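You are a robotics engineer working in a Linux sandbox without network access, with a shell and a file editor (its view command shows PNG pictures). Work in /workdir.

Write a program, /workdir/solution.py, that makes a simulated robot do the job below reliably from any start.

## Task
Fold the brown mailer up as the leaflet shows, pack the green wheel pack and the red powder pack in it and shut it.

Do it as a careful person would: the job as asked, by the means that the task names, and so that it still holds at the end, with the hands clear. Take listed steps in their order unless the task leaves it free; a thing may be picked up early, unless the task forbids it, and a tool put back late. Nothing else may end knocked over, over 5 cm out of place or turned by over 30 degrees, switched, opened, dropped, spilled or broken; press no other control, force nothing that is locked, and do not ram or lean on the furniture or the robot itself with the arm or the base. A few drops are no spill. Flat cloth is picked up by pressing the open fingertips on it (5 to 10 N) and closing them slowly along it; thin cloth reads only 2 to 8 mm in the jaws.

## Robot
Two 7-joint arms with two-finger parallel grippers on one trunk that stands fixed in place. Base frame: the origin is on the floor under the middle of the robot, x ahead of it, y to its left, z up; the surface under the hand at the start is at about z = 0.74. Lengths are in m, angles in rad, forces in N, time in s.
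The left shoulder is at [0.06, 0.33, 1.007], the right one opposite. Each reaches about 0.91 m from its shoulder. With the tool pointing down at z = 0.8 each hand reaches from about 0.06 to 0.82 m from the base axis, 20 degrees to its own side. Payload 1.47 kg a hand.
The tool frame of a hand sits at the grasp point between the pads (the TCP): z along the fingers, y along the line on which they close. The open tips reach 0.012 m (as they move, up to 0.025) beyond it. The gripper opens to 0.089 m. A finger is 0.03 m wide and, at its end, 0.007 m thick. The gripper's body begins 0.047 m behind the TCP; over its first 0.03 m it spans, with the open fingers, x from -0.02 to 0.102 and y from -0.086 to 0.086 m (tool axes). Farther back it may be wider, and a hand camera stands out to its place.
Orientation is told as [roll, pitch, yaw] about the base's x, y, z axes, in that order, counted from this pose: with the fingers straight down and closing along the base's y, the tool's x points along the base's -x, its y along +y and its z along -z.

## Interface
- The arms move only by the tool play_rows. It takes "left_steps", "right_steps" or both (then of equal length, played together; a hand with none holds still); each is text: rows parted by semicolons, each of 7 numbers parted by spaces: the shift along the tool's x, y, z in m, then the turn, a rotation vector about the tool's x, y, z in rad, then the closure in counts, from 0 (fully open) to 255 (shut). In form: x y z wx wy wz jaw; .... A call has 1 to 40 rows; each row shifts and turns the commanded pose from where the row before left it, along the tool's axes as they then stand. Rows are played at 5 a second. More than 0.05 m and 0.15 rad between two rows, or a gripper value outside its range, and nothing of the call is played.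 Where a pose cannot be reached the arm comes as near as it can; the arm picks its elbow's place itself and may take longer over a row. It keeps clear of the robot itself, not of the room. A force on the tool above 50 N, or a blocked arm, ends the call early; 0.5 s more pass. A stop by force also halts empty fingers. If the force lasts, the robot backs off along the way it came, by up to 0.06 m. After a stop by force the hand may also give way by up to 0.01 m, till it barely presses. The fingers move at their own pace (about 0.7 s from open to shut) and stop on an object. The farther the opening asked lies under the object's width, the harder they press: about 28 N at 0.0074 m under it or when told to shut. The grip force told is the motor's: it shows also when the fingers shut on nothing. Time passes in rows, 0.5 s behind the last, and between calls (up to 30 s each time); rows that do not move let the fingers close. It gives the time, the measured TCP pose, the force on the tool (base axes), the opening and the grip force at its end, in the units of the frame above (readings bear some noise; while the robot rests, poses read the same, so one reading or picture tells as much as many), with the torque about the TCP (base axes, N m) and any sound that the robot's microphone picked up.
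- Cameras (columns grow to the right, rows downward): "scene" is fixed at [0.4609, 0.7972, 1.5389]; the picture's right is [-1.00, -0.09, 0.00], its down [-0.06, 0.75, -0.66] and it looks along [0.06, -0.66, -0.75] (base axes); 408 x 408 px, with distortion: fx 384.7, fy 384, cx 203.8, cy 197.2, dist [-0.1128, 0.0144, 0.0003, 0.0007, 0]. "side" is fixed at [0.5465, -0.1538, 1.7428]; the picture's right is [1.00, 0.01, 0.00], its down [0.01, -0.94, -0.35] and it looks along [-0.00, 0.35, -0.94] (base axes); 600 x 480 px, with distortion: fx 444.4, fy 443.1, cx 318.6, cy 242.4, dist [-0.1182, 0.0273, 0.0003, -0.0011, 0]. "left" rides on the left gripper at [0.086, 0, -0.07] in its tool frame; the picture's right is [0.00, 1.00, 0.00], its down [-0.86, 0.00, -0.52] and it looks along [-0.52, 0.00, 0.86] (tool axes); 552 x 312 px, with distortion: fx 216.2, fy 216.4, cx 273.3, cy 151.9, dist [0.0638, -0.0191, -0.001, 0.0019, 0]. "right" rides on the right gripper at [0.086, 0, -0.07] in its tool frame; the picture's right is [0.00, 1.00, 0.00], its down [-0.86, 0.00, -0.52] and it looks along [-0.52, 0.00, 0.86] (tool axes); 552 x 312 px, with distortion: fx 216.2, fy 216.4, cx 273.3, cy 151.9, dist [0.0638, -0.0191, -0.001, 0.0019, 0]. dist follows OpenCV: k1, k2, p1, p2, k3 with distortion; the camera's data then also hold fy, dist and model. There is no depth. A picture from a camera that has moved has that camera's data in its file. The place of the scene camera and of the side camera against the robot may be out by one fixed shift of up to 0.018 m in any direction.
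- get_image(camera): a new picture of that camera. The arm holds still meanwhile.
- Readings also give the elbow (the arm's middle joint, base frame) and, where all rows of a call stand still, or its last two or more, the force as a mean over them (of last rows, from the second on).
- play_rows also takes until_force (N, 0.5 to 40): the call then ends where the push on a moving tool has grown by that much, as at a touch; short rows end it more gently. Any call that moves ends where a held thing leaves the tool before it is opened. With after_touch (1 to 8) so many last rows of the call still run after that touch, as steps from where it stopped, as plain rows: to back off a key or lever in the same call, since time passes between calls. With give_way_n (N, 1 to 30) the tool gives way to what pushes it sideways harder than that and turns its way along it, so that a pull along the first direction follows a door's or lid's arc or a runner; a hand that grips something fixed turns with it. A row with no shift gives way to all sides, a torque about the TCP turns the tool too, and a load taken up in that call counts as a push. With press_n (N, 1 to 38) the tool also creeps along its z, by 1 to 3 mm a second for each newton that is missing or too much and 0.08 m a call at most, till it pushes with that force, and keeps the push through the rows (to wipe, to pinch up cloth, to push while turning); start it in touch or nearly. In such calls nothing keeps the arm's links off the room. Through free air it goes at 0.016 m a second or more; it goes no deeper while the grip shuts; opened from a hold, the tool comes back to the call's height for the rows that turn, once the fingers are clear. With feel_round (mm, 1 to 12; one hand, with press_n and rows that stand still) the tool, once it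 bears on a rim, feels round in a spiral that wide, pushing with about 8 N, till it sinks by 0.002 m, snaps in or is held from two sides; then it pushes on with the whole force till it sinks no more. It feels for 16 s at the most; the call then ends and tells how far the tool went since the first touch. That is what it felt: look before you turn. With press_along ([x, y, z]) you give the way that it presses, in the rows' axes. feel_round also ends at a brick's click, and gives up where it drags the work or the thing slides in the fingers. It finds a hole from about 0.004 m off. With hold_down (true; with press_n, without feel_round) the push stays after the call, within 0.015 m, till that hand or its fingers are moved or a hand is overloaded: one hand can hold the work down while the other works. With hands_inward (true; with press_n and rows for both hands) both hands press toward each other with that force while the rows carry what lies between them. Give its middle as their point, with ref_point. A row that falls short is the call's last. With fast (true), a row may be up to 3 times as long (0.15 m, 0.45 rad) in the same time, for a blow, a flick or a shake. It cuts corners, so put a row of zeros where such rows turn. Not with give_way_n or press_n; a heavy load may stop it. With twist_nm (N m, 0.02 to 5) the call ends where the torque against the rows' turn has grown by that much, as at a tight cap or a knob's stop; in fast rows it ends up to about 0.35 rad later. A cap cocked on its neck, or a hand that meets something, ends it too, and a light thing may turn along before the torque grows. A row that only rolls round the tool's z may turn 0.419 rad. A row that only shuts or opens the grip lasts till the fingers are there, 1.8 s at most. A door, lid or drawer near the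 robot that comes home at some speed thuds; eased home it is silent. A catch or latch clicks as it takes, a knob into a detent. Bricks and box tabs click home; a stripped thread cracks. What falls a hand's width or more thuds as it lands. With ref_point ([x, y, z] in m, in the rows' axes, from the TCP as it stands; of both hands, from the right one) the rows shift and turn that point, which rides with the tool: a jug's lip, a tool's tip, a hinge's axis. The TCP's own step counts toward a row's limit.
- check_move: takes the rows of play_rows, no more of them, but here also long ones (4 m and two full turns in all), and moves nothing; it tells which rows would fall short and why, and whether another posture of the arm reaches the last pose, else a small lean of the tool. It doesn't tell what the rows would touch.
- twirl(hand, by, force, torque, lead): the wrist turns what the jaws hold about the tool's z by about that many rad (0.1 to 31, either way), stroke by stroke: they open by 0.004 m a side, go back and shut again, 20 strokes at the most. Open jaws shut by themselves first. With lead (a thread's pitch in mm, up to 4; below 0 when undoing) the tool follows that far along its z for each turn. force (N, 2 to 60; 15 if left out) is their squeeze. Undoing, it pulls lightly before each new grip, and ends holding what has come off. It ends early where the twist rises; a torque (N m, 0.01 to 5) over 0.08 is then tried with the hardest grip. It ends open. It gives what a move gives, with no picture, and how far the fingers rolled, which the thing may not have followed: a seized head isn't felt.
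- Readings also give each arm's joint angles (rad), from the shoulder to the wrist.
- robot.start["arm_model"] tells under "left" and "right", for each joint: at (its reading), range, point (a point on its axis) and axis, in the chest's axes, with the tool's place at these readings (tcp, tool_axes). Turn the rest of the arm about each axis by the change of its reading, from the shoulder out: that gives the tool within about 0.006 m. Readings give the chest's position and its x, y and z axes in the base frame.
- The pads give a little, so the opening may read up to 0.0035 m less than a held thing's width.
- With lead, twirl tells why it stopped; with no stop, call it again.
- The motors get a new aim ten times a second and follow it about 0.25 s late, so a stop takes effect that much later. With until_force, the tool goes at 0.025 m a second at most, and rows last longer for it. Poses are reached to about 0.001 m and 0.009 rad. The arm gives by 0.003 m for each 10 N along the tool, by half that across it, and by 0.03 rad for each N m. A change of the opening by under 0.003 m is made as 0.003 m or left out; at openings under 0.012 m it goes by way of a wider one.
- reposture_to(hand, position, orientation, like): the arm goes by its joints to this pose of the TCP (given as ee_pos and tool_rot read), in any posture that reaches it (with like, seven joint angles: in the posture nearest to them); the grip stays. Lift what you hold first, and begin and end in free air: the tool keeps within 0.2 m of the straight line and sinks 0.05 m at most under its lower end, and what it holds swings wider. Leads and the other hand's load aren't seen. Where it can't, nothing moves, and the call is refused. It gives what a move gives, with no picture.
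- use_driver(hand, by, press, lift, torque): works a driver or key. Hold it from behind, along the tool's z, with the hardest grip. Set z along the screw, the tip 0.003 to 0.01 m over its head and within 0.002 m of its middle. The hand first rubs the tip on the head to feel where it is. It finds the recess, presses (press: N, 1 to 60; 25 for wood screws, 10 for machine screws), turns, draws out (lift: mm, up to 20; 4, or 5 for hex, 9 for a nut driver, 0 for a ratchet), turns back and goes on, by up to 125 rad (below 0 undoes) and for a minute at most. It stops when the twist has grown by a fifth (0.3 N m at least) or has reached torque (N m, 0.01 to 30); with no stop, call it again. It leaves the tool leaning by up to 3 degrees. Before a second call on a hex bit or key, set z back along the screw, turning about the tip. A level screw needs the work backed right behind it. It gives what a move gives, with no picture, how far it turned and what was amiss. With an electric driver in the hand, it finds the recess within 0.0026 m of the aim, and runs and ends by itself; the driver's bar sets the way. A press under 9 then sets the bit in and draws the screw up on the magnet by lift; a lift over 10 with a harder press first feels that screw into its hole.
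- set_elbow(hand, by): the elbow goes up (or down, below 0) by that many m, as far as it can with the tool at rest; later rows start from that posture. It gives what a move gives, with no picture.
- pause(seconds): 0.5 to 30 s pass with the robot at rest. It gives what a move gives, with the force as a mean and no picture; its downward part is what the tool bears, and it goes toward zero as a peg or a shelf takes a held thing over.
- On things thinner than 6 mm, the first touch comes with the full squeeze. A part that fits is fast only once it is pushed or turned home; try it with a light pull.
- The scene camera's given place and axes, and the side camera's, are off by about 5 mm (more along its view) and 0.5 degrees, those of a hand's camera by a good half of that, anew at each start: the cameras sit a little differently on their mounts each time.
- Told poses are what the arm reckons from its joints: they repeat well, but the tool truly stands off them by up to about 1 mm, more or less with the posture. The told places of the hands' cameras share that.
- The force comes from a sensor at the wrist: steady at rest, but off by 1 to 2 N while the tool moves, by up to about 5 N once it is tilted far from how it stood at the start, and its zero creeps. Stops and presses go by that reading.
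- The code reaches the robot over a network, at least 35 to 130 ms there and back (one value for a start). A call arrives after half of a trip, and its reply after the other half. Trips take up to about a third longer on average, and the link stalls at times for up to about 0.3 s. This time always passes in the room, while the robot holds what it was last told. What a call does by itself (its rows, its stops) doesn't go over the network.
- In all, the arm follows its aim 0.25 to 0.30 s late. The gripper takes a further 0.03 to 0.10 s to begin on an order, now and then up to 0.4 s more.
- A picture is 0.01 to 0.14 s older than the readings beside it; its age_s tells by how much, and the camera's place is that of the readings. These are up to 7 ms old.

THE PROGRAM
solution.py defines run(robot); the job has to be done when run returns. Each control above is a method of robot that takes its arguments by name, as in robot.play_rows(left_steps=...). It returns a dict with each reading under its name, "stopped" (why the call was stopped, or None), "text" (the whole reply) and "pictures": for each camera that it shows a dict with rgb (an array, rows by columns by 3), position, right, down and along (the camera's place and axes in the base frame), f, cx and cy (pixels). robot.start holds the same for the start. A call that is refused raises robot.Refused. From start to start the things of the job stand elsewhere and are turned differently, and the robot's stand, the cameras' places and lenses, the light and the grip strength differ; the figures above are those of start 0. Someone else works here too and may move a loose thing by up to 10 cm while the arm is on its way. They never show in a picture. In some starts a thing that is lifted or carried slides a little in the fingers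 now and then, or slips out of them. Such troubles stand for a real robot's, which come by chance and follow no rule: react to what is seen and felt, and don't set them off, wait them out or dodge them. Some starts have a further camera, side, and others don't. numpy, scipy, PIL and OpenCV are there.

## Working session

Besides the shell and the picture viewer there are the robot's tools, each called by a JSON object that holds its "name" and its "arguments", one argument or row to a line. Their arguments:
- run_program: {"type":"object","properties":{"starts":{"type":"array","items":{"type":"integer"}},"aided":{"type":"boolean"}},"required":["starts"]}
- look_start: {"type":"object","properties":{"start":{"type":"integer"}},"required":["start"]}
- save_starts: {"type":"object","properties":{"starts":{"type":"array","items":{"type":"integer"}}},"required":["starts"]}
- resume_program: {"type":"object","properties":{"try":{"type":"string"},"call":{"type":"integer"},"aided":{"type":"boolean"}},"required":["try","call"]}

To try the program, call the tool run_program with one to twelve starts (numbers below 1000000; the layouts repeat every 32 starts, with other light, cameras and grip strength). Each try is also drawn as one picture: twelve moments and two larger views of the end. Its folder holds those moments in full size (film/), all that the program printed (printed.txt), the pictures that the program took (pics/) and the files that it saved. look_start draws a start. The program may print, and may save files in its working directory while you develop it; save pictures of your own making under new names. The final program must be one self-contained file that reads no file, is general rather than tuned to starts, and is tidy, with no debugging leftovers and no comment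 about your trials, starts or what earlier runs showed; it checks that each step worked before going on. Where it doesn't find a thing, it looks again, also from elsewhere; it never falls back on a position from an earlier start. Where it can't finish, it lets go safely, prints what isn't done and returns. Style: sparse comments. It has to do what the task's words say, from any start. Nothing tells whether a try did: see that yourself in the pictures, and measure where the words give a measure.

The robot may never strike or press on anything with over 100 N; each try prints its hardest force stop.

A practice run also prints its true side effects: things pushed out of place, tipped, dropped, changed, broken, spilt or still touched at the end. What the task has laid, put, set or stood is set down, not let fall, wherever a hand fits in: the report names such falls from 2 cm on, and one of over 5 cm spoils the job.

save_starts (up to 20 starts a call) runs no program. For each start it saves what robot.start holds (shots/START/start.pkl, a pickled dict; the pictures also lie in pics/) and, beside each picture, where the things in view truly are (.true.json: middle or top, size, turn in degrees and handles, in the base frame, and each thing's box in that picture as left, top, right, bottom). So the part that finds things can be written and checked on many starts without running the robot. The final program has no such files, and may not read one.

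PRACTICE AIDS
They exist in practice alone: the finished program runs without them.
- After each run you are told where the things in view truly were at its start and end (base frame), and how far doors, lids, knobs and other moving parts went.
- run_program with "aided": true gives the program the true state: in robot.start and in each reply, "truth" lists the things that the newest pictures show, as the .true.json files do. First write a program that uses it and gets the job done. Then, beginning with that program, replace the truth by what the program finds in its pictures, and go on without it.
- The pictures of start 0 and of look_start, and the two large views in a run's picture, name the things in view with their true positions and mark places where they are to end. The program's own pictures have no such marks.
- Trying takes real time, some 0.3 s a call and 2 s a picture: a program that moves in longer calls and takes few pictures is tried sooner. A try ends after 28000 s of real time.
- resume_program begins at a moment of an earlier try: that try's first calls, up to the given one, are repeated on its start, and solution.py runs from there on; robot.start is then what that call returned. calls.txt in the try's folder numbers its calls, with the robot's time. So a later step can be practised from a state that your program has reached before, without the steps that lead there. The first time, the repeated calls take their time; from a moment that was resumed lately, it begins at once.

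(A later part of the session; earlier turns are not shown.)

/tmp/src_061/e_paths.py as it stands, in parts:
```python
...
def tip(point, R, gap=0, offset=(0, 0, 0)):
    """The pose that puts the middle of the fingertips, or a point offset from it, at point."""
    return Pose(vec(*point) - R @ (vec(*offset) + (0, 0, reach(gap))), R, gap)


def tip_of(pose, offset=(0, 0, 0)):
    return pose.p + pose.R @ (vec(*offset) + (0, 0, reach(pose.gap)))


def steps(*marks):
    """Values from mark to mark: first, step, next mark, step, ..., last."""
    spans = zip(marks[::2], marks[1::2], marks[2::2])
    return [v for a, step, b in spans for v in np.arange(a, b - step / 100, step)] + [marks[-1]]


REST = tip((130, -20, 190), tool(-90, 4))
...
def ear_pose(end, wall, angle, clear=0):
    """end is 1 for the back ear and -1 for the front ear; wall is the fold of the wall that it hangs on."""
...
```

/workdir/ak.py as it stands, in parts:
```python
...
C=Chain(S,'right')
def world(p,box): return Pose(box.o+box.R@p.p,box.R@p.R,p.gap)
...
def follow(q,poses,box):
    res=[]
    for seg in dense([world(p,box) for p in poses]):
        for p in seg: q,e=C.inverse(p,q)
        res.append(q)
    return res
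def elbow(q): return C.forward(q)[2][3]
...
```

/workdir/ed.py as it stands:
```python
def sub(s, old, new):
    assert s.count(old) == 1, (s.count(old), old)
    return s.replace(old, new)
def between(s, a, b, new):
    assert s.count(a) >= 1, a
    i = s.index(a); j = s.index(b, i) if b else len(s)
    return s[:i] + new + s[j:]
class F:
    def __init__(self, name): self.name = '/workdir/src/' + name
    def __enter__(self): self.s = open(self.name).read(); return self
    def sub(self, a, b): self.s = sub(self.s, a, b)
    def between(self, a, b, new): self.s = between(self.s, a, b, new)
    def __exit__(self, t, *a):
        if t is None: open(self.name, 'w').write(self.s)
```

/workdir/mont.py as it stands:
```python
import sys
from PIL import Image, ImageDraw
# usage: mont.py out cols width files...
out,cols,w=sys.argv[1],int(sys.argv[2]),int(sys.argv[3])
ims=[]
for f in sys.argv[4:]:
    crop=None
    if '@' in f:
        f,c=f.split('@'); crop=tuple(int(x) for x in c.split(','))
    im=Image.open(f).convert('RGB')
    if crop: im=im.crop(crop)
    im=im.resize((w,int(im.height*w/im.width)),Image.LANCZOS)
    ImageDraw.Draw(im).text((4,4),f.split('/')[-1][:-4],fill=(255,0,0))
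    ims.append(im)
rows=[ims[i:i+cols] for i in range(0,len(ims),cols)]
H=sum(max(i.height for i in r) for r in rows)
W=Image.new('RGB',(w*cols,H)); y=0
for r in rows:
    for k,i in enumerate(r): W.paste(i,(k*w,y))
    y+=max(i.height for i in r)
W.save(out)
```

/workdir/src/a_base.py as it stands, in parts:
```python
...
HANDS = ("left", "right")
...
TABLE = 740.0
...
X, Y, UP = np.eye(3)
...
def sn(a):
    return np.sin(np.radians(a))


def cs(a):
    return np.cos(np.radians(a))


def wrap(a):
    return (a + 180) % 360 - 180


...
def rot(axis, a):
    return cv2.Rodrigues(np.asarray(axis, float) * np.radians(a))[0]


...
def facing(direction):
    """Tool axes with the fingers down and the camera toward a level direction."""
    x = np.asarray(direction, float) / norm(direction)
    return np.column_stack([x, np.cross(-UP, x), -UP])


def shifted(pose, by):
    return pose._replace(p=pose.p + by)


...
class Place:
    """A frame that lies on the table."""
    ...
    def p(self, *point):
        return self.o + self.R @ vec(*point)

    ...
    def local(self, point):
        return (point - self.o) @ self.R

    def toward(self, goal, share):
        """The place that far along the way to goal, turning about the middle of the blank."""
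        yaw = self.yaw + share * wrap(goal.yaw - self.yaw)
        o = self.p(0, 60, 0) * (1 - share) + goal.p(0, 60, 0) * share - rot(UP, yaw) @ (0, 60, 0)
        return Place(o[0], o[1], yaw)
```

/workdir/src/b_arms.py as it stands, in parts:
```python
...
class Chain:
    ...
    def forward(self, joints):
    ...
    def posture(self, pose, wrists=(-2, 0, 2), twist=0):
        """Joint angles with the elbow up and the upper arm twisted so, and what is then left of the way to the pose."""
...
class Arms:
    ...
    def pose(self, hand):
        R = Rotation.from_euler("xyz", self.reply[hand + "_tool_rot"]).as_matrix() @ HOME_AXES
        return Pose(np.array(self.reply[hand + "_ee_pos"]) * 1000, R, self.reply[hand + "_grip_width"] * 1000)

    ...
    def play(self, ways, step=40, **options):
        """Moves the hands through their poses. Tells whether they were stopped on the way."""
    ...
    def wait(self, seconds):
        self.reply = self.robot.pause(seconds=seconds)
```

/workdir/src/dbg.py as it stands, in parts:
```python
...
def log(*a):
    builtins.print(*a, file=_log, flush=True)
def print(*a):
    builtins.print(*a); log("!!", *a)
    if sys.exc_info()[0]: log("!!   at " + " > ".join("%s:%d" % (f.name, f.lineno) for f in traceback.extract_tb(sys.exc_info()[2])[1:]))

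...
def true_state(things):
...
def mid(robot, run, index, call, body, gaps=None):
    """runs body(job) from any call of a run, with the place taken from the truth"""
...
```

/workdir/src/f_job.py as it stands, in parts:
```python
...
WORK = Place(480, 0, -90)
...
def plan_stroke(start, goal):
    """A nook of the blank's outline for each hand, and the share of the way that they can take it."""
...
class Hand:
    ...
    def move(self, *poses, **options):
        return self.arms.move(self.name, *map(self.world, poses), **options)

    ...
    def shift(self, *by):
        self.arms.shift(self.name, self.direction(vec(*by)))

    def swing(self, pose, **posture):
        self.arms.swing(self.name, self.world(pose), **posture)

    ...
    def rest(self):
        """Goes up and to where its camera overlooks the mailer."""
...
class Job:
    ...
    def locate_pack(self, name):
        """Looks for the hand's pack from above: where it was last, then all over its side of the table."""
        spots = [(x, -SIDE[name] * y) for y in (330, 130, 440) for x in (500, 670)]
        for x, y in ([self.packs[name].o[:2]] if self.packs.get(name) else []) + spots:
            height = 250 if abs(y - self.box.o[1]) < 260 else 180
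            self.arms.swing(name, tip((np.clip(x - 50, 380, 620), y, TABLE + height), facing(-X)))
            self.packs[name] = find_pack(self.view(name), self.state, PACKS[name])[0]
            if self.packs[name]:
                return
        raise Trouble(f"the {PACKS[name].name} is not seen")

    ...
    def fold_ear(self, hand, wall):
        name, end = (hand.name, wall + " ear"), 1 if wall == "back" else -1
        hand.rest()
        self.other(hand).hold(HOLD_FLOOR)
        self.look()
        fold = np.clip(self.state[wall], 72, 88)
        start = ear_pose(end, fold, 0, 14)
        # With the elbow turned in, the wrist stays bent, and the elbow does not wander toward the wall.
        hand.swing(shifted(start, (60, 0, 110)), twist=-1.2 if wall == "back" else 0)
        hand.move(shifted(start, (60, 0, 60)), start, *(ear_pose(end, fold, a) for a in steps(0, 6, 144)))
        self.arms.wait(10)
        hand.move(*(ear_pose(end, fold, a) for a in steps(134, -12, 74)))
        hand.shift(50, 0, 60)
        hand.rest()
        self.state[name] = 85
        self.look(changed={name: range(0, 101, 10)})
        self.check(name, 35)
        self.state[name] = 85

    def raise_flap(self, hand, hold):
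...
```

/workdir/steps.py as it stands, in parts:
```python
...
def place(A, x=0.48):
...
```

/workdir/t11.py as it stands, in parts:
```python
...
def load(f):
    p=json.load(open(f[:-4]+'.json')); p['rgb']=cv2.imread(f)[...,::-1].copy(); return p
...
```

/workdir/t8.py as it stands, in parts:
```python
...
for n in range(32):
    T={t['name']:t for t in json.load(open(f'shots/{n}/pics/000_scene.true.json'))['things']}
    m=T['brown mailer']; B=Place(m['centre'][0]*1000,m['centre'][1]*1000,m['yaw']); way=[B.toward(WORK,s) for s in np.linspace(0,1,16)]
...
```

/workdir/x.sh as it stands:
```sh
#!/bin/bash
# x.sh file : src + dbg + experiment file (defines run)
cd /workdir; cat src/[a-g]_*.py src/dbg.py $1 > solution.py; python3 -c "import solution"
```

View /workdir/v/a.png

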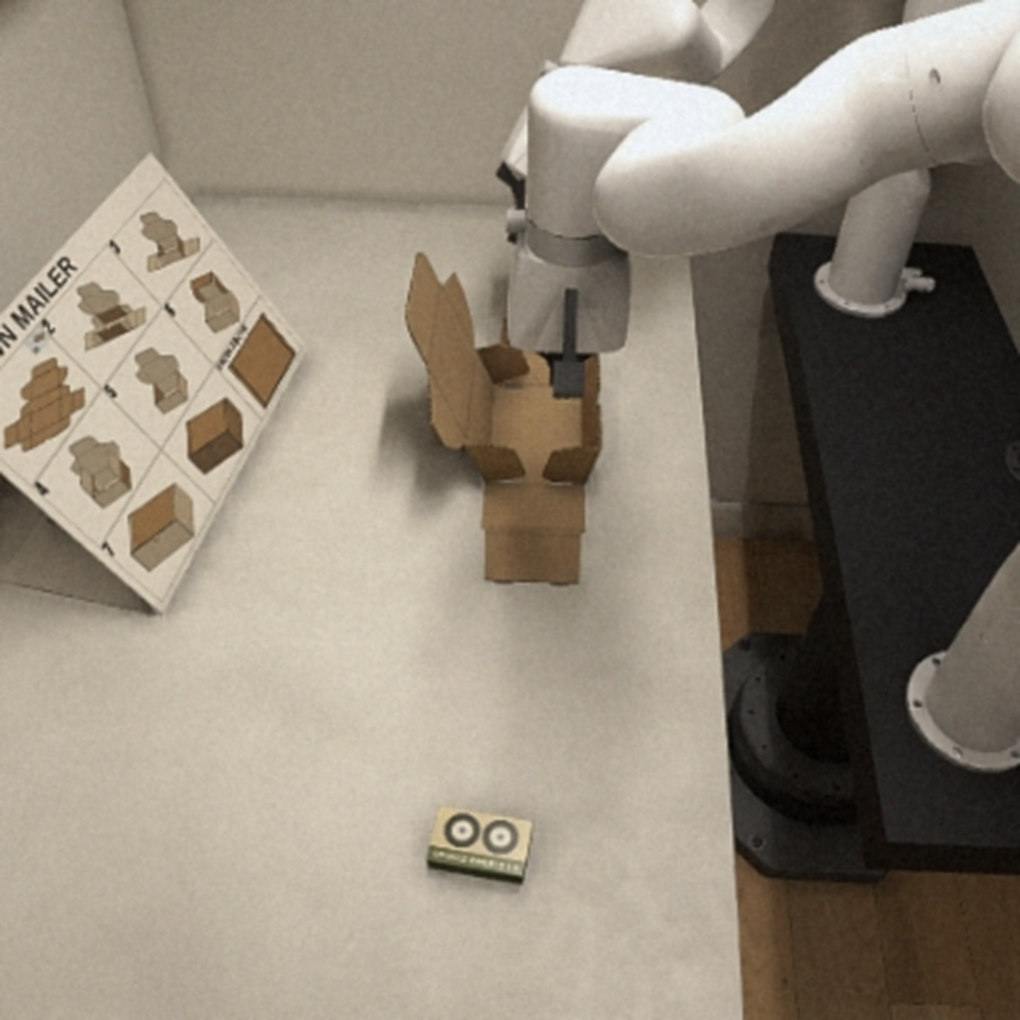

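```bash
cd /workdir && cat > t20.py <<'E'
from ak import *
import json
c=json.load(open('runs/066_start0/pics/221_scene.json'))
def ray(c,u,v,z):
    K=np.array([[c['f'],0,c['cx']],[0,c['fy'],c['cy']],[0,0,1]]); x,y=cv2.undistortPoints(np.array([[[u,v]]],float),K,np.array(c['dist']))[0,0]
    d=x*np.array(c['right'])+y*np.array(c['down'])+np.array(c['along']); p=np.array(c['position'])*1000
    return p+d*(z-p[2])/d[2]
print(ray(c,200/2.5,196/2.5,740),ray(c,490/2.5,206/2.5,740))
q=C.zero*0; p,R,P,A=C.forward(q); print(P,A.round(2)*100,p,R)
box=Place(486,-2,-87); start=ear_pose(1,75,0,14)
P=[shifted(start,(60,0,110)),shifted(start,(60,0,60)),start]+[ear_pose(1,75,a) for a in list(steps(0,6,144))+list(steps(134,-12,74))]
P+=[shifted(P[-1],(50,0,60))]; P+=[shifted(P[-1],(0,0,20*k)) for k in (1,2,3,4,5)]
q,_=C.posture(world(P[0],box),twist=-1.2); print(np.degrees(q),C.forward(q)[2][3:6,1])
for k,q in enumerate(follow(q,P,box)):
    if k%5==0 or k>30: print(k,np.degrees(q),C.forward(q)[2][3:7,1], C.forward(q)[3][[3,5],1]*100)
E
python3 t20.py
```

```text
[1058. -478.  740.] [ 601. -478.  740.]
[[  60. -330. 1007.]
 [  60. -330. 1007.]
 [  60. -330. 1300.]
 [ 112. -330. 1300.]
 [  35. -330. 1643.]
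 [  35. -330. 1643.]
 [ -41. -330. 1740.]] [[  0.   0. 100.]
 [  0. 100.   0.]
 [  0.  -0. 100.]
 [  0. 100.   0.]
 [  0.  -0. 100.]
 [  0. 100.   0.]
 [  0.  -0. 100.]] [ -41. -330. 1890.] [[-1. -0.  0.]
 [ 0. -1. -0.]
 [ 0. -0.  1.]]
[ 56.  38. -66. 108.  70.  82.  50.] [-195. -302. -302.]
0 [ 53.  42. -62. 109.  74.  80.  46.] [-186. -298. -298. -283.] [80. 62.]
5 [ 62.  43. -58. 119.  86.  68.  39.] [-158. -235. -235. -224.] [80. 56.]
10 [ 72.  35. -59. 133. 106.  54.  15.] [-163. -217. -217. -218.] [83. 25.]
15 [ 80.  33. -60. 136. 113.  44.  11.] [-159. -181. -181. -193.] [80. 20.]
20 [ 89.  34. -58. 134. 112.  30.  21.] [-146. -124. -124. -151.] [72. 37.]
25 [ 86.  35. -56. 131. 102.  31.  32.] [-140. -112. -112. -133.] [71. 53.]
30 [ 88.  33. -59. 135. 114.  32.  17.] [-149. -135. -135. -162.] [74. 31.]
31 [ 84.  33. -60. 136. 114.  39.  13.] [-156. -163. -163. -181.] [78. 24.]
32 [ 79.  33. -60. 136. 113.  46.  10.] [-161. -190. -190. -199.] [81. 19.]
33 [ 84.  19. -72. 139.  96.  42.  14.] [-224. -242. -242. -249.] [93. 25.]
34 [ 89.  14. -78. 139.  90.  38.  18.] [-249. -243. -243. -249.] [95. 31.]
35 [101.   6. -88. 140.  82.  32.  24.] [-288. -246. -246. -249.] [97. 38.]
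36 [ 114.   12. -103.  140.   81.   39.   27.] [-262. -247. -247. -249.] [96. 42.]
37 [ 118.   18. -109.  139.   80.   44.   30.] [-242. -249. -249. -249.] [95. 46.]
38 [ 120.   22. -113.  138.   79.   48.   33.] [-229. -251. -251. -249.] [94. 50.]
```

```bash
cd /workdir && ls shots/0 shots/0/pics && cat > t21.py <<'E'
import json,glob,numpy as np,cv2,pickle
from PIL import Image
tiles=[]
for s in range(32):
    f=glob.glob(f'shots/{s}/pics/*scene.png')[0]; c=json.load(open(f[:-4]+'.json')); T=json.load(open(f[:-4]+'.true.json'))
    T=T if isinstance(T,list) else T.get('things',T)
    im=np.array(Image.open(f).convert('RGB'))
    # rectify table plane: x 250..1100, y -800..-250
    xs,ys=np.meshgrid(np.arange(300,1100,4.),np.arange(-800,-240,4.))
    P=np.dstack([xs,ys,xs*0+740])-np.array(c['position'])*1000
    q=P@np.array([c['right'],c['down'],c['along']]).T
    K=np.array([[c['f'],0,c['cx']],[0,c['fy'],c['cy']],[0,0,1]])
    uv=cv2.projectPoints(q.reshape(-1,3),np.zeros(3),np.zeros(3),K,np.array(c['dist']))[0].reshape(*xs.shape,2).astype(np.float32)
    r=cv2.remap(im,uv,None,cv2.INTER_LINEAR)
    for y in (-700,-600,-500,-400): r[(y+800)//4,:8]=(255,0,0)
    cv2.putText(r,str(s),(10,15),0,.5,(0,0,255)); tiles.append(r)
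    print(s,[(t['name'][0],np.round(np.array(t.get('centre',t.get('middle')))[:2]*1000)) for t in T if 'pack' in t['name']],np.round(c['position'],2))
Image.fromarray(np.vstack([np.hstack(tiles[i:i+6]+[tiles[0]*0]*(6-len(tiles[i:i+6]))) for i in range(0,32,6)])).save('v/a.png')
E
python3 t21.py
```

```text
shots/0:
pics
start.pkl

shots/0/pics:
000_left.json
000_left.png
000_left.true.json
000_right.json
000_right.png
000_right.true.json
000_scene.json
000_scene.png
000_scene.true.json
000_side.json
000_side.png
000_side.true.json
0 [('g', array([508., 493.])), ('r', array([ 479., -151.]))] [0.46 0.8  1.54]
1 [('g', array([588., 316.])), ('r', array([ 618., -249.]))] [0.81 1.39 1.77]
2 [('g', array([592., 399.])), ('r', array([ 566., -211.]))] [-0.02  1.1   2.01]
3 [('g', array([570., 439.])), ('r', array([ 584., -229.]))] [0.14 0.72 1.37]
4 [('g', array([600., 312.])), ('r', array([ 570., -270.]))] [0.83 0.68 1.43]
5 [('g', array([632., 312.])), ('r', array([ 620., -305.]))] [0.56 0.76 1.38]
6 [('g', array([544., 305.])), ('r', array([ 500., -364.]))] [0.39 0.67 1.44]
7 [('g', array([584., 455.])), ('r', array([ 623., -223.]))] [0.54 0.83 1.51]
8 [('g', array([600., 354.])), ('r', array([ 637., -262.]))] [0.46 0.95 1.71]
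9 [('g', array([566., 377.])), ('r', array([ 556., -257.]))] [0.11 0.59 1.45]
10 [('g', array([590., 267.])), ('r', array([ 553., -345.]))] [0.04 0.93 2.12]
11 [('g', array([636., 304.])), ('r', array([ 639., -349.]))] [0.59 0.7  1.41]
12 [('g', array([582., 219.])), ('r', array([ 578., -408.]))] [0.65 0.9  1.66]
13 [('g', array([536., 419.])), ('r', array([ 588., -227.]))] [-0.22  1.28  1.68]
14 [('g', array([618., 434.])), ('r', array([ 619., -227.]))] [0.04 0.95 2.16]
15 [('g', array([643., 252.])), ('r', array([ 580., -428.]))] [0.25 1.09 2.12]
16 [('g', array([481., 347.])), ('r', array([ 504., -293.]))] [0.8  0.59 1.53]
17 [('g', array([649., 382.])), ('r', array([ 618., -227.]))] [0.23 0.64 1.71]
18 [('g', array([692., 290.])), ('r', array([ 630., -276.]))] [0.33 0.42 1.7 ]
19 [('g', array([649., 416.])), ('r', array([ 589., -230.]))] [0.23 0.74 1.66]
20 [('g', array([536., 452.])), ('r', array([ 541., -193.]))] [0.25 0.76 1.41]
21 [('g', array([621., 408.])), ('r', array([ 626., -313.]))] [0.39 0.82 1.38]
22 [('g', array([579., 419.])), ('r', array([ 555., -249.]))] [0.31 0.77 1.89]
23 [('g', array([580., 461.])), ('r', array([ 545., -245.]))] [0.42 0.72 1.53]
24 [('g', array([594., 440.])), ('r', array([ 534., -215.]))] [0.37 0.71 1.55]
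25 [('g', array([638., 235.])), ('r', array([ 585., -353.]))] [0.39 0.57 1.44]
26 [('g', array([605., 449.])), ('r', array([ 643., -176.]))] [0.27 0.79 1.33]
27 [('g', array([531., 382.])), ('r', array([ 541., -198.]))] [0.34 0.81 1.35]
28 [('g', array([530., 380.])), ('r', array([ 570., -218.]))] [0.73 1.27 1.98]
29 [('g', array([551., 345.])), ('r', array([ 538., -259.]))] [0.52 0.66 1.55]
30 [('g', array([553., 337.])), ('r', array([ 559., -287.]))] [-0.11  0.84  1.51]
31 [('g', array([633., 271.])), ('r', array([ 583., -343.]))] [0.45 0.56 1.53]
```

View /workdir/v/a.png

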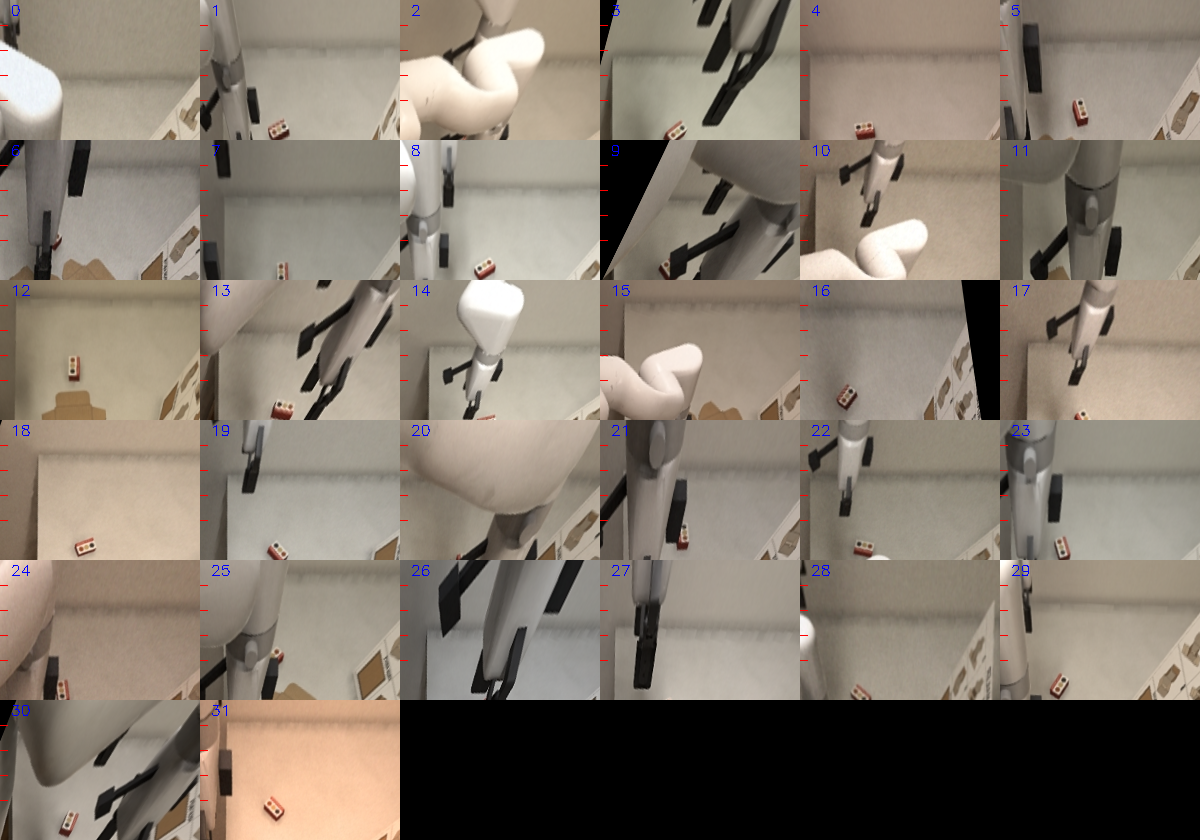

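```bash
cd /workdir && cat > t20.py <<'E'
from ak import *
for box in (Place(486,-2,-87),Place(474,5,-92),Place(500,-6,-85)):
  for tw in (-0.8,-1.0,-1.2):
    start=ear_pose(1,75,0,14); entry=shifted(start,(60,0,110))
    P=[entry,shifted(start,(60,0,60)),start]+[ear_pose(1,75,a) for a in list(steps(0,6,144))+list(steps(134,-12,74))]
    P+=[shifted(P[-1],(50,0,60)),entry]
    q0,_=C.posture(world(P[0],box),twist=tw); Q=np.array([q0]+follow(q0,P,box)); E=np.array([elbow(q) for q in Q]); D=np.degrees(Q)
    qr,_=C.posture(world(REST,box)); S=[Q[-1]+(qr-Q[-1])*s for s in np.linspace(0,1,7)]
    print(tw,'J2',D[:,1].min().round(),'J6',D[:,5].min().round(),'E',E[:,1].min().round(),'swing E',min(elbow(q)[1] for q in S).round(),[tuple(box.local(C.forward(q)[0]).round().astype(int).tolist()) for q in S])
E
python3 t20.py
```

```text
-0.8 J2 8.0 J6 15.0 E -284.0 swing E -314.0 [(200, 82, 144), (183, 55, 145), (169, 32, 151), (157, 13, 161), (148, -2, 176), (139, -12, 193), (132, -20, 214)]
-1.0 J2 11.0 J6 21.0 E -267.0 swing E -314.0 [(200, 82, 144), (186, 52, 136), (172, 26, 139), (160, 6, 149), (150, -7, 166), (141, -16, 187), (132, -20, 214)]
-1.2 J2 19.0 J6 30.0 E -224.0 swing E -314.0 [(200, 82, 144), (190, 47, 127), (177, 19, 125), (164, -2, 134), (153, -14, 153), (143, -19, 180), (132, -20, 214)]
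-0.8 J2 3.0 J6 9.0 E -301.0 swing E -321.0 [(200, 82, 144), (180, 56, 147), (165, 33, 155), (153, 14, 166), (144, -1, 180), (137, -12, 196), (132, -20, 214)]
-1.0 J2 4.0 J6 14.0 E -295.0 swing E -321.0 [(200, 82, 144), (182, 52, 140), (166, 27, 144), (154, 8, 155), (145, -6, 171), (138, -15, 190), (132, -20, 214)]
-1.2 J2 5.0 J6 19.0 E -286.0 swing E -321.0 [(200, 82, 144), (184, 49, 131), (169, 21, 132), (157, 1, 143), (147, -11, 161), (139, -18, 185), (132, -20, 214)]
-0.8 J2 12.0 J6 19.0 E -271.0 swing E -309.0 [(200, 82, 144), (186, 55, 143), (172, 32, 149), (161, 13, 159), (150, -2, 174), (141, -12, 192), (132, -20, 214)]
-1.0 J2 16.0 J6 24.0 E -251.0 swing E -309.0 [(200, 82, 144), (188, 52, 137), (176, 28, 139), (164, 8, 149), (153, -6, 165), (143, -15, 187), (132, -20, 214)]
-1.2 J2 27.0 J6 36.0 E -196.0 swing E -309.0 [(200, 82, 144), (194, 48, 126), (182, 20, 123), (169, -1, 132), (157, -14, 151), (145, -19, 178), (132, -20, 214)]
```

```bash
cd /workdir && cat > t20.py <<'E'
from ak import *
for box in (Place(486,-2,-87),Place(474,5,-92),Place(474,-6,-93),Place(500,-6,-85)):
  for tw in (-1.2,-1.4):
    start=ear_pose(1,75,0,14); entry=shifted(start,(60,0,110))
    P=[entry,shifted(start,(60,0,60)),start]+[ear_pose(1,75,a) for a in list(steps(0,6,144))+list(steps(134,-12,74))]
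    P+=[shifted(start,(45,-10,40)),entry]
    q0,_=C.posture(world(P[0],box),twist=tw); Q=np.array([q0]+follow(q0,P,box)); E=np.array([elbow(q) for q in Q]); D=np.degrees(Q)
    qr,_=C.posture(world(REST,box)); S=[Q[-1]+(qr-Q[-1])*s for s in np.linspace(0,1,7)]
    print(tw,'J2',D[:,1].min().round(),D[:,1].argmin(),len(D),'J6',D[:,5].min().round(),'J4',D[:,3].max().round(),'E',E[:,1].min().round(),E[:,1].max().round(),'swing E',min(elbow(q)[1] for q in S).round(),[tuple(box.local(C.forward(q)[0]).round().astype(int).tolist()) for q in S][:4])
print(tip_of(start),tip_of(P[-3]),np.degrees(C.limits))
E
python3 t20.py
```

```text
-1.2 J2 33.0 32 36 J6 30.0 J4 136.0 E -199.0 -139.0 swing E -314.0 [(200, 82, 144), (190, 47, 126), (177, 18, 123), (165, -2, 133)]
-1.4 J2 43.0 33 36 J6 41.0 J4 137.0 E -173.0 -102.0 swing E -314.0 [(200, 82, 144), (196, 43, 116), (184, 10, 108), (171, -12, 116)]
-1.2 J2 26.0 35 36 J6 19.0 J4 139.0 E -226.0 -164.0 swing E -321.0 [(200, 82, 144), (184, 48, 131), (169, 21, 131), (157, 1, 142)]
-1.4 J2 34.0 35 36 J6 29.0 J4 141.0 E -191.0 -126.0 swing E -321.0 [(200, 82, 144), (190, 43, 118), (176, 11, 112), (163, -11, 122)]
-1.2 J2 24.0 35 36 J6 18.0 J4 141.0 E -233.0 -170.0 swing E -324.0 [(200, 82, 144), (183, 49, 132), (168, 21, 133), (156, 1, 143)]
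-1.4 J2 32.0 35 36 J6 27.0 J4 142.0 E -198.0 -134.0 swing E -324.0 [(200, 82, 144), (188, 43, 119), (174, 11, 114), (161, -10, 124)]
-1.2 J2 37.0 32 36 J6 36.0 J4 133.0 E -194.0 -125.0 swing E -309.0 [(200, 82, 144), (194, 48, 125), (183, 19, 122), (170, -2, 131)]
-1.4 J2 48.0 33 36 J6 47.0 J4 134.0 E -170.0 -88.0 swing E -309.0 [(200, 82, 144), (201, 44, 116), (191, 12, 107), (177, -11, 115)]
[126.  82.  14.] [104.  35.  25.] [[-175.  175.]
 [-116.  118.]
 [-175.  175.]
 [  -3.  181.]
 [-175.  175.]
 [ -95.  178.]
 [-175.  175.]]
```

```bash
cd /workdir && python3 - <<'E'
from ed import F
with F('f_job.py') as f:
    f.sub('''        # With the elbow turned in, the wrist stays bent, and the elbow does not wander toward the wall.
        hand.swing(shifted(start, (60, 0, 110)), twist=-1.2 if wall == "back" else 0)
        hand.move(shifted(start, (60, 0, 60)), start, *(ear_pose(end, fold, a) for a in steps(0, 6, 144)))
        self.arms.wait(10)
        hand.move(*(ear_pose(end, fold, a) for a in steps(134, -12, 74)))
        hand.shift(50, 0, 60)
        hand.rest()
''','''        # With the elbow turned in, the wrist stays bent, and the elbow does not wander toward the wall.
        hand.swing(shifted(start, (60, 0, 110)), twist=-1.3 if wall == "back" else 0)
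        hand.move(shifted(start, (60, 0, 60)), start, *(ear_pose(end, fold, a) for a in steps(0, 6, 144)))
        self.arms.wait(10)
        hand.move(*(ear_pose(end, fold, a) for a in steps(134, -12, 74)))
        if wall == "back":
            hand.move(shifted(start, (45, -10, 40)), shifted(start, (60, 0, 110)))
            hand.swing(REST)
        else:
            hand.shift(50, 0, 60)
        hand.rest()
''')
    f.sub("for y in (330, 130, 440) for x in (500, 670)","for y in (310, 130) for x in (500, 670)")
E
for d in runs/060_start20 runs/061_start* runs/062_start2 runs/066_start*; do echo "## $d"; sed -n '1,/== 1 /p' $d/log.txt | grep -B1 -A3 " n25 " | grep -E " n25 |^ L|STOP" | cut -c1-150; done
```

```text
## runs/060_start20
## runs/061_start0
## runs/061_start1
## runs/061_start2
## runs/061_start3
## runs/061_start5
## runs/061_start6
## runs/062_start2
   . c38 t70 n1 STOP l[-92.9 227.2   0.1] F[-0.1  0.1  0.2] r[-150.7  -67.6    0.9] F[-0.2 -0.1  0. ] | e(0.5 1.1 0.3) 
   . c39 t76 n25 l[-139.5  -84.1    2.8] F[-1.6  2.2  5.2] r[-169.9  115.8    3. ] F[-1.7 -1.7  7. ] | e(64.7 24.5 68.9) B-2 lt-2
 L2 c44 t83 lr ag0.84/355 at(500 18 -19) e(-0.5 0.8 0.5) | 
 L3 c48 t90 lr ag0.71/153 at(500 16 -20) e(-0.5 -0.8 0.3) | 
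   . c51 t95 n1 STOP l[141.6  76.5   0.2] F[-0.1  0.3 -0.1] r[142.4 -76.4   1.2] F[-0.  -0.2  0.3] | e(-0.5 -0.8 0.3) 
   . c52 t101 n25 l[ -7.8 131.2   2.8] F[3.1 1.  8. ] r[ -33.9 -175.1    3.5] F[ 2.6 -1.3  7. ] | e(-2.9 22.2 59.7) 
 L4 c57 t109 lr ag0.99/439 at(494 -5 -79) e(-1.1 -0.4 0.4) | 
 L5 c61 t115 lr ag0.99/209 at(493 -5 -79) e(-1.0 -1.2 0.4) | 
   . c64 t120 n1 STOP l[142.2  76.   -0. ] F[ 0.1  0.2 -0.3] r[141.6 -76.2   0.9] F[ 0.1 -0.2  0.2] | e(-1.0 -1.2 0.4) 
   . c65 t126 n25 l[129.1  83.9   0.1] F[0.3 0.2 0. ] r[ 113.8 -107.2    3.1] F[1.2 1.2 3.6] | e(6.2 9.8 9.8) 
 L6 c70 t132 lr ag0.98/434 at(481 -1 -89) e(-0.9 -0.5 0.4) | 
## runs/066_start0
   . c44 t82 n1 STOP l[141.8  76.8   0.9] F[-0.2  0.2 -0.3] r[141.7 -76.3   0.4] F[0.1 0.1 0.1] E-185 J46 | e(-0.5 -1.5 0.3) 
   . c45 t88 n25 l[-88.8 -18.7   1.3] F[0.3 0.1 0.7] r[ 222.  -296.9    0.5] F[0.  0.2 0.1] E-275 J25 | e(-156.3 156.6 36.6) 
 L2 c50 t96 lr ag0.96/431 at(480 -0 -89) e(0.1 -1.0 0.3) | 
## runs/066_start1
   . c51 t103 n1 STOP l[-92.8 226.7   0.7] F[-0.4 -0.2  0.5] r[-150.3  -67.3    0.2] F[0.1 0.4 0.2] E-257 J37 | e(0.9 0.6 0.4) 
   . c52 t109 n25 l[-149.8   84.     3.6] F[-0.5  3.   6.8] r[-219.2   92.4    3. ] F[ 0.1 -2.5  7.5] E-241 J29 | e(65.9 -4.5 42.6) 
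 L2 c57 t117 lr ag0.90/367 at(579 -18 -2) e(0.6 0.4 0.1) | 
 L3 c61 t123 lr ag0.80/217 at(577 -18 -2) e(-0.6 0.6 0.1) | 
   . c64 t129 n1 STOP l[-93.3 226.8   0.8] F[0.1 0.1 0.2] r[-151.5  -67.4    0.3] F[-0.4  0.6 -0.1] E-267 J28 | e(-0.6 0.6 0.1) 
   . c65 t135 n25 l[-125.3  179.4    0.9] F[0.  0.6 2. ] r[-182.3  -20.6    2.5] F[ 0.6 -0.7  4.2] E-250 J29 | e(26.4 4.9 16.5) 
 L4 c70 t144 lr ag0.84/384 at(550 -22 -18) e(0.5 0.2 0.3) | 
 L5 c74 t151 lr ag0.83/174 at(549 -23 -18) e(0.3 -0.9 0.0) | 
   . c78 t162 n25 STOP l[ 48.9 153.    3.4] F[0.1 0.5 1.3] r[ -97.5 -154.9    0.3] F[0.1 0.9 1.5] E-274 J25 | e(37.1 12.6 50.2) 
   . c105 t207 n1 STOP l[142.   76.7   0.8] F[-0.   0.1  0.1] r[142.2 -76.5   0.2] F[-0.5 -0.5  0.1] E-285 J30 | e(-0.6 -0.4 0.1) 
   . c106 t213 n25 l[133.4  97.9   0.8] F[ 0.2  0.1 -0.3] r[  68.7 -134.1    2.8] F[1.4 0.7 5.5] E-282 J25 | e(27.1 14.0 18.9) 
 L8 c111 t221 lr ag0.79/359 at(484 -5 -88) e(0.1 0.7 0.0) | 
## runs/066_start2
   . c38 t71 n1 STOP l[-93.1 226.8   0.2] F[-0.3 -0.1 -0.1] r[-150.8  -67.     1. ] F[-0.2 -0.1  0.3] E-247 J33 | e(1.5 1.0 0.4) 
   . c39 t77 n25 l[-138.6  -83.9    2.8] F[-1.5  3.   7.8] r[-171.7  116.2    2.8] F[-2.8 -2.1  7.9] E-218 J30 | e(67.6 26.8 68.8) B-2 lt-2
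 L2 c44 t84 lr ag0.85/374 at(501 15 -19) e(-0.7 1.0 0.5) | 
 L3 c48 t90 lr ag0.77/161 at(501 13 -20) e(-0.7 -0.6 0.2) | 
   . c51 t95 n1 STOP l[141.6  76.1  -0.1] F[-0.   0.2 -0.2] r[141.8 -76.6   1.2] F[-0.1 -0.1  0.3] E-253 J44 | e(-0.7 -0.6 0.2) 
   . c52 t101 n25 l[ -6.8 133.7   2.5] F[3.5 0.8 7.9] r[ -35.6 -172.4    3.5] F[ 2.6 -1.6  7.2] E-276 J25 | e(-6.7 21.5 57.8) 
 L4 c57 t109 lr ag0.98/443 at(499 -8 -77) e(-1.3 0.1 0.3) | 
 L5 c61 t115 lr ag0.97/202 at(498 -8 -77) e(-1.1 -0.8 0.3) | 
   . c64 t120 n1 STOP l[141.8  76.5   0.2] F[0.3 0.3 0. ] r[141.8 -76.7   0.8] F[ 0.2 -0.3  0.3] E-279 J27 | e(-1.1 -0.8 0.3) 
   . c65 t125 n25 l[130.1  83.4  -0. ] F[ 0.5  0.6 -0.1] r[ 105.1 -116.3    0.8] F[0.4 0.  0.1] E-278 J25 | e(12.0 14.6 12.5) 
 L6 c70 t134 lr ag0.98/432 at(481 1 -89) e(-1.3 -0.4 0.4) | 
```

```bash
cd /workdir && cat exp/x21.py; cat > exp/x22.py <<'E'

def body(job):
    st = pickle.load(open("/workdir/runs/066_start1/looks.pkl", "rb"))[5]["after"]
    job.state.update(st); start = job.box
    nooks, share = plan_stroke(start, WORK); turn = 90 * round(wrap(-start.toward(WORK, share / 2).yaw) / 90)
    log("share", share, nooks, turn)
    def seat(name, place, clear, z):
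        point = nooks[name] + np.sign(nooks[name]) * (abs(rot(UP, turn)[:2, :2]) @ (15, 6) + clear)
        return tip(place.p(*point, z), place.R @ facing((cs(turn), sn(turn), 0)))
    level = {h: min(1.2, tip_of(job.arms.aim[h])[2] - TABLE) for h in HANDS}
    S = np.linspace(0, share, 25)
    for part in (S[:10], S[10:16], S[16:19], S[19:21], S[21:23], S[23:24], S[24:]):
        job.arms.play({h: [seat(h, start.toward(WORK, s), 1, level[h]) for s in part] for h in HANDS})
        T = true_state(job.robot.things); b = Place(T["x"], T["y"], T["yaw"])
        log("T", [(tip_of(job.arms.pose(h)).round(1), (tip_of(job.arms.pose(h)) - tip_of(seat(h, start.toward(WORK, part[-1]), 1, level[h]))).round(1), b.local(tip_of(job.arms.pose(h))).round(1)) for h in HANDS], np.degrees(job.arms.reply["right_joint angles"]), job.arms.reply["right_ft_torque"])
    job.robot.get_image(camera="scene"); job.robot.get_image(camera="right")

def run(robot):
    mid(robot, "066_start1", 0, 77, body, dict(left=0, right=0))
E
./x.sh exp/x22.py
```

```text
def run(robot):
    def body(job):
        h = job.left
        for hand in job.hands: hand.rest()
        job.state.update(front=76, back=66); job.look()
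        top = 7 + (91 - min(job.state["front"], job.state["back"])) / 1.13; log("top", top)
        def at(z, gap): return tip((81, ramp(z, [30, 90], [2, -18]), z), tool(180, 0, 9))._replace(gap=gap)
        h.turn_to(shifted(at(150, 0), 140 * X))
        h.move(shifted(at(110, 30), 70 * X), at(90, 30), at(top, 30)); note(job, "above", "F", "B")
        h.move(*[at(top, 0)] * 4); note(job, "pinched", "F", "B")
        for z in np.arange(top - 6, -8, -3):
            h.move(at(z, 0), step=2); note(job, "down %.0f" % z, "F", "B")
            if tip_of(h.pose())[2] < 6.5 or job.arms.force("left")[2] > 28: break
        for _ in range(7):
            h.shift(0, 0, 2); note(job, "up", "F", "B")
            if tip_of(h.pose())[2] > 11: break
        job.arms.wait(10); note(job, "waited", "F", "B")
    mid(robot, "062_start2", 8, 236, body)
```

{"name": "resume_program", "arguments": {
  "try": "066_start1",
  "call": 77,
  "aided": true
}}

```text
start 1: the program ran to its end; ended at 165 s after 9 calls; force stops 0; side effects: ml box front is still touched; ml box right front ear is still touched; picture: runs/067_start1/film.png
truly, at the start (base frame, m): brown mailer middle [0.631, 0.02, 0.741], turned 40.0 degrees; green wheel pack middle [0.588, 0.316, 0.75], turned 48.0 degrees; brown mailer inside top [0.628, 0.023, 0.743], turned 40.0 degrees; red powder pack middle [0.618, -0.249, 0.749], turned -30.0 degrees; brown mailer right lid wing middle [0.594, 0.211, 0.741], turned to 0.0 degrees (shut 90.0, open 0.0); brown mailer lid middle [0.521, 0.15, 0.741], turned to -0.0 degrees (shut 90.0, open 0.0); brown mailer tuck flap middle [0.469, 0.211, 0.741], turned to -0.0 degrees (shut 90.0, open 0.0); brown mailer right back ear middle [0.655,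 0.152, 0.741], turned to 0.0 degrees (shut 90.0, open 0.0); brown mailer back wall middle [0.575, 0.086, 0.741], turned to -0.0 degrees (shut 90.0, open 0.0); brown mailer left inner wall middle [0.49, -0.099, 0.741], turned to 0.0 degrees (shut 90.0, open 0.0); brown mailer left wall top middle [0.516, -0.076, 0.741], turned to 0.0 degrees (shut 90.0, open 0.0); brown mailer left lid wing middle [0.448, 0.088, 0.741], turned to 0.0 degrees (shut 90.0, open 0.0); brown mailer left outer wall middle [0.543, -0.054, 0.741], turned to -0.0 degrees (shut 90.0, open 0.0); brown mailer right outer wall middle [0.718, 0.095, 0.741], turned to -0.0 degrees (shut 90.0, open 0.0); brown mailer right wall top middle [0.745, 0.117, 0.741], turned to 0.0 degrees (shut 90.0, open 0.0); brown mailer left front ear middle [0.606, -0.111, 0.741], turned to -0.0 degrees (shut 90.0, open 0.0)
truly, at the end (base frame, m): brown mailer middle [0.506, -0.024, 0.742], turned -72.0 degrees; green wheel pack middle [0.592, 0.381, 0.75], turned 48.0 degrees; brown mailer inside top [0.51, -0.023, 0.743], turned -72.0 degrees; red powder pack middle [0.651, -0.301, 0.749], turned -29.0 degrees; brown mailer left back ear middle [0.554, 0.101, 0.742], turned to -0.1 degrees (shut 90.0, open 0.0); brown mailer right front ear middle [0.459, -0.149, 0.742], turned to 0.0 degrees (shut 90.0, open 0.0); brown mailer left lid wing middle [0.638, 0.119, 0.742], turned to 0.0 degrees (shut 90.0, open 0.0); brown mailer front wall middle [0.425, -0.051, 0.742], turned to -0.4 degrees (shut 90.0, open 0.0); brown mailer left wall top middle [0.459, 0.118, 0.742], turned to 0.4 degrees (shut 90.0, open 0.0); brown mailer left outer wall middle [0.47, 0.085, 0.742], turned to -0.1 degrees (shut 90.0, open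 0.0); brown mailer left inner wall middle [0.449, 0.151, 0.742], turned to -0.1 degrees (shut 90.0, open 0.0); brown mailer right outer wall middle [0.542, -0.133, 0.742], turned to -0.0 degrees (shut 90.0, open 0.0); brown mailer back wall middle [0.587, 0.003, 0.742], turned to 0.1 degrees (shut 90.0, open 0.0); brown mailer right wall top middle [0.553, -0.166, 0.742], turned to 0.0 degrees (shut 90.0, open 0.0); brown mailer lid middle [0.667, 0.029, 0.742], turned to 0.1 degrees (shut 90.0, open 0.0); brown mailer right inner wall middle [0.564, -0.199, 0.742], turned to 0.0 degrees (shut 90.0, open 0.0)
truly, parts that move: brown mailer right lid wing turns from 90 (shut) to 0 (open) degrees: 0 at the start, 0 to 0.1 on the way, 0.1 at the end; brown mailer lid turns from 90 (shut) to 0 (open) degrees: -0 at the start, -0.1 to 0.1 on the way, 0.1 at the end; brown mailer tuck flap turns from 90 (shut) to 0 (open) degrees: -0 at the start, -0 to 0.2 on the way, 0.2 at the end; brown mailer right back ear turns from 90 (shut) to 0 (open) degrees: 0 at the start, 0 to 0.1 on the way, 0.1 at the end; brown mailer back wall turns from 90 (shut) to 0 (open) degrees: -0 at the start, -0 to 0.1 on the way, 0.1 at the end; brown mailer left inner wall turns from 90 (shut) to 0 (open) degrees: 0 at the start, -0.2 to 0 on the way, -0.1 at the end; brown mailer left wall top turns from 90 (shut) to 0 (open) degrees: 0 at the start, -0.1 to 0.4 on the way, 0.4 at the end; brown mailer left lid wing turns from 90 (shut) to 0 (open) degrees: 0 at the start, 0 to 0 on the way, 0 at the end
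```

```bash
cd /workdir; cut -c1-330 runs/067_start1/log.txt | sed 's/array//g'; python3 mont.py v/a.png 2 620 runs/067_start1/pics/*scene.png runs/067_start1/pics/*right.png
```

```text
== 0 experiment c0 t0 g[592. 381.  10.] y48 r[ 651. -301.    9.] y-29
share 1 {'left': ([-130. ,   55.3]), 'right': ([130. , -55.3])} 90
   . c78 t158 n10 l[123.4 116.3   0.8] F[0.6 0.3 0.9] r[  58.5 -134.2    2.9] F[1.6 1.4 5.2] E-271 J36 | e(15.1 4.7 16.6) 
T [(([468.9, 126.1, 740.8]), ([-0.3, -0.2, -0. ]), ([-138.3,   85. ,    0.8])), (([ 561.9, -169.2,  742.9]), ([ 1.4, -0.4,  2.7]), ([ 107.5, -103.1,    2.9]))] [ 19.2  27.7  -1.5 115.6   1.1  36.4 -27.9] [-0.04, -0.13, -0.01]
   . c79 t160 n6 l[ 99.3 139.    1.4] F[-0.  -0.1 -0.3] r[  -3.5 -155.3    3. ] F[1.8 0.6 5.5] E-272 J30 | e(25.5 8.9 30.6) 
T [(([498.9, 140. , 741.4]), ([0.1, 0. , 0.6]), ([-138.7,   89.8,    1.4])), (([ 496.4, -169.5,  743. ]), ([ 1.3, -0.6,  2.8]), ([  93.4, -114.9,    3. ]))] [ 24.7  19.   -4.4 130.    2.7  30.7  -8.4] [-0.06, -0.13, 0.0]
   . c80 t162 n3 l[ 84.1 146.7   0.7] F[ 0.3  0.7 -0.1] r[ -34.5 -159.1    2.9] F[ 2.1 -0.3  6.4] E-273 J28 | e(30.9 10.9 37.7) 
T [(([515.8, 142.5, 740.7]), ([ 0.1,  0.2, -0.1]), ([-138.4,   92.3,    0.7])), (([ 465.9, -163.3,  742.9]), ([ 1.8, -1. ,  2.7]), ([  87.7, -119.5,    2.9]))] [ 28.2  15.3  -5.6 135.8   2.8  28.5   2.8] [-0.07, -0.21, 0.0]
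   . c81 t162 n2 l[ 73.  149.9   0.7] F[0.  0.7 0.4] r[ -55.1 -158.9    3.1] F[2.4 0.3 6.5] E-275 J27 | e(33.7 12.0 42.7) 
T [(([527.3, 142. , 740.7]), ([-0.1,  0. , -0.1]), ([-138.6,   92.4,    0.7])), (([ 446.4, -156.6,  743.1]), ([ 1.9, -1. ,  2.9]), ([  83.9, -122.5,    3.1]))] [ 30.6  13.1  -6.1 139.3   2.9  27.2  10.5] [-0.02, -0.2, -0.02]
   . c82 t164 n2 l[ 61.1 152.3   0.9] F[ 0.2  0.5 -0.2] r[ -75.3 -156.9    3. ] F[ 2.4 -0.6  6.8] E-275 J26 | e(37.9 12.9 48.2) 
T [(([539.3, 140.4, 740.9]), ([-0.1,  0.2,  0.1]), ([-138.5,   92.9,    0.9])), (([ 427.8, -148.3,  743. ]), ([ 1.9, -1.2,  2.8]), ([  82.3, -124. ,    3. ]))] [ 33.1  11.4  -6.4 141.8   2.6  26.6  18.9] [-0.07, -0.26, -0.03]
   . c83 t164 n1 l[ 55.2 152.5   0.8] F[-0.1  1.2 -0.1] r[ -84.8 -155.     3. ] F[ 3.1 -0.7  7.5] E-276 J26 | e(38.5 13.3 50.5) 
T [(([545. , 138.8, 740.8]), ([-0.3, -0. , -0. ]), ([-138.5,   92.7,    0.8])), (([ 419.4, -143.4,  743. ]), ([ 2.3, -1.2,  2.8]), ([  79.8, -125.8,    3. ]))] [ 34.2  10.6  -6.5 142.9   2.6  26.3  22.9] [-0.06, -0.19, -0.03]
   . c84 t165 n1 l[ 48.3 152.2   2. ] F[0.1 0.1 2.1] r[ -95.3 -152.7    2.9] F[ 2.  -0.5  6.7] E-275 J25 | e(40.6 14.3 53.2) 
T [(([551.4, 136.3, 742. ]), ([ 0.1, -0.7,  1.2]), ([-137.9,   93.5,    2. ])), (([ 410.2, -138. ,  742.9]), ([ 1.5, -1. ,  2.7]), ([  78.1, -126.8,    2.9]))] [ 35.7   9.7  -6.5 144.4   2.1  25.4  27.8] [-0.07, -0.24, -0.03]
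== END c86 t165 done | e(40.6 14.3 53.2)  g[-87.4 397.1  10. ] y66 r[ 184.8 -231.     9. ] y-11
```

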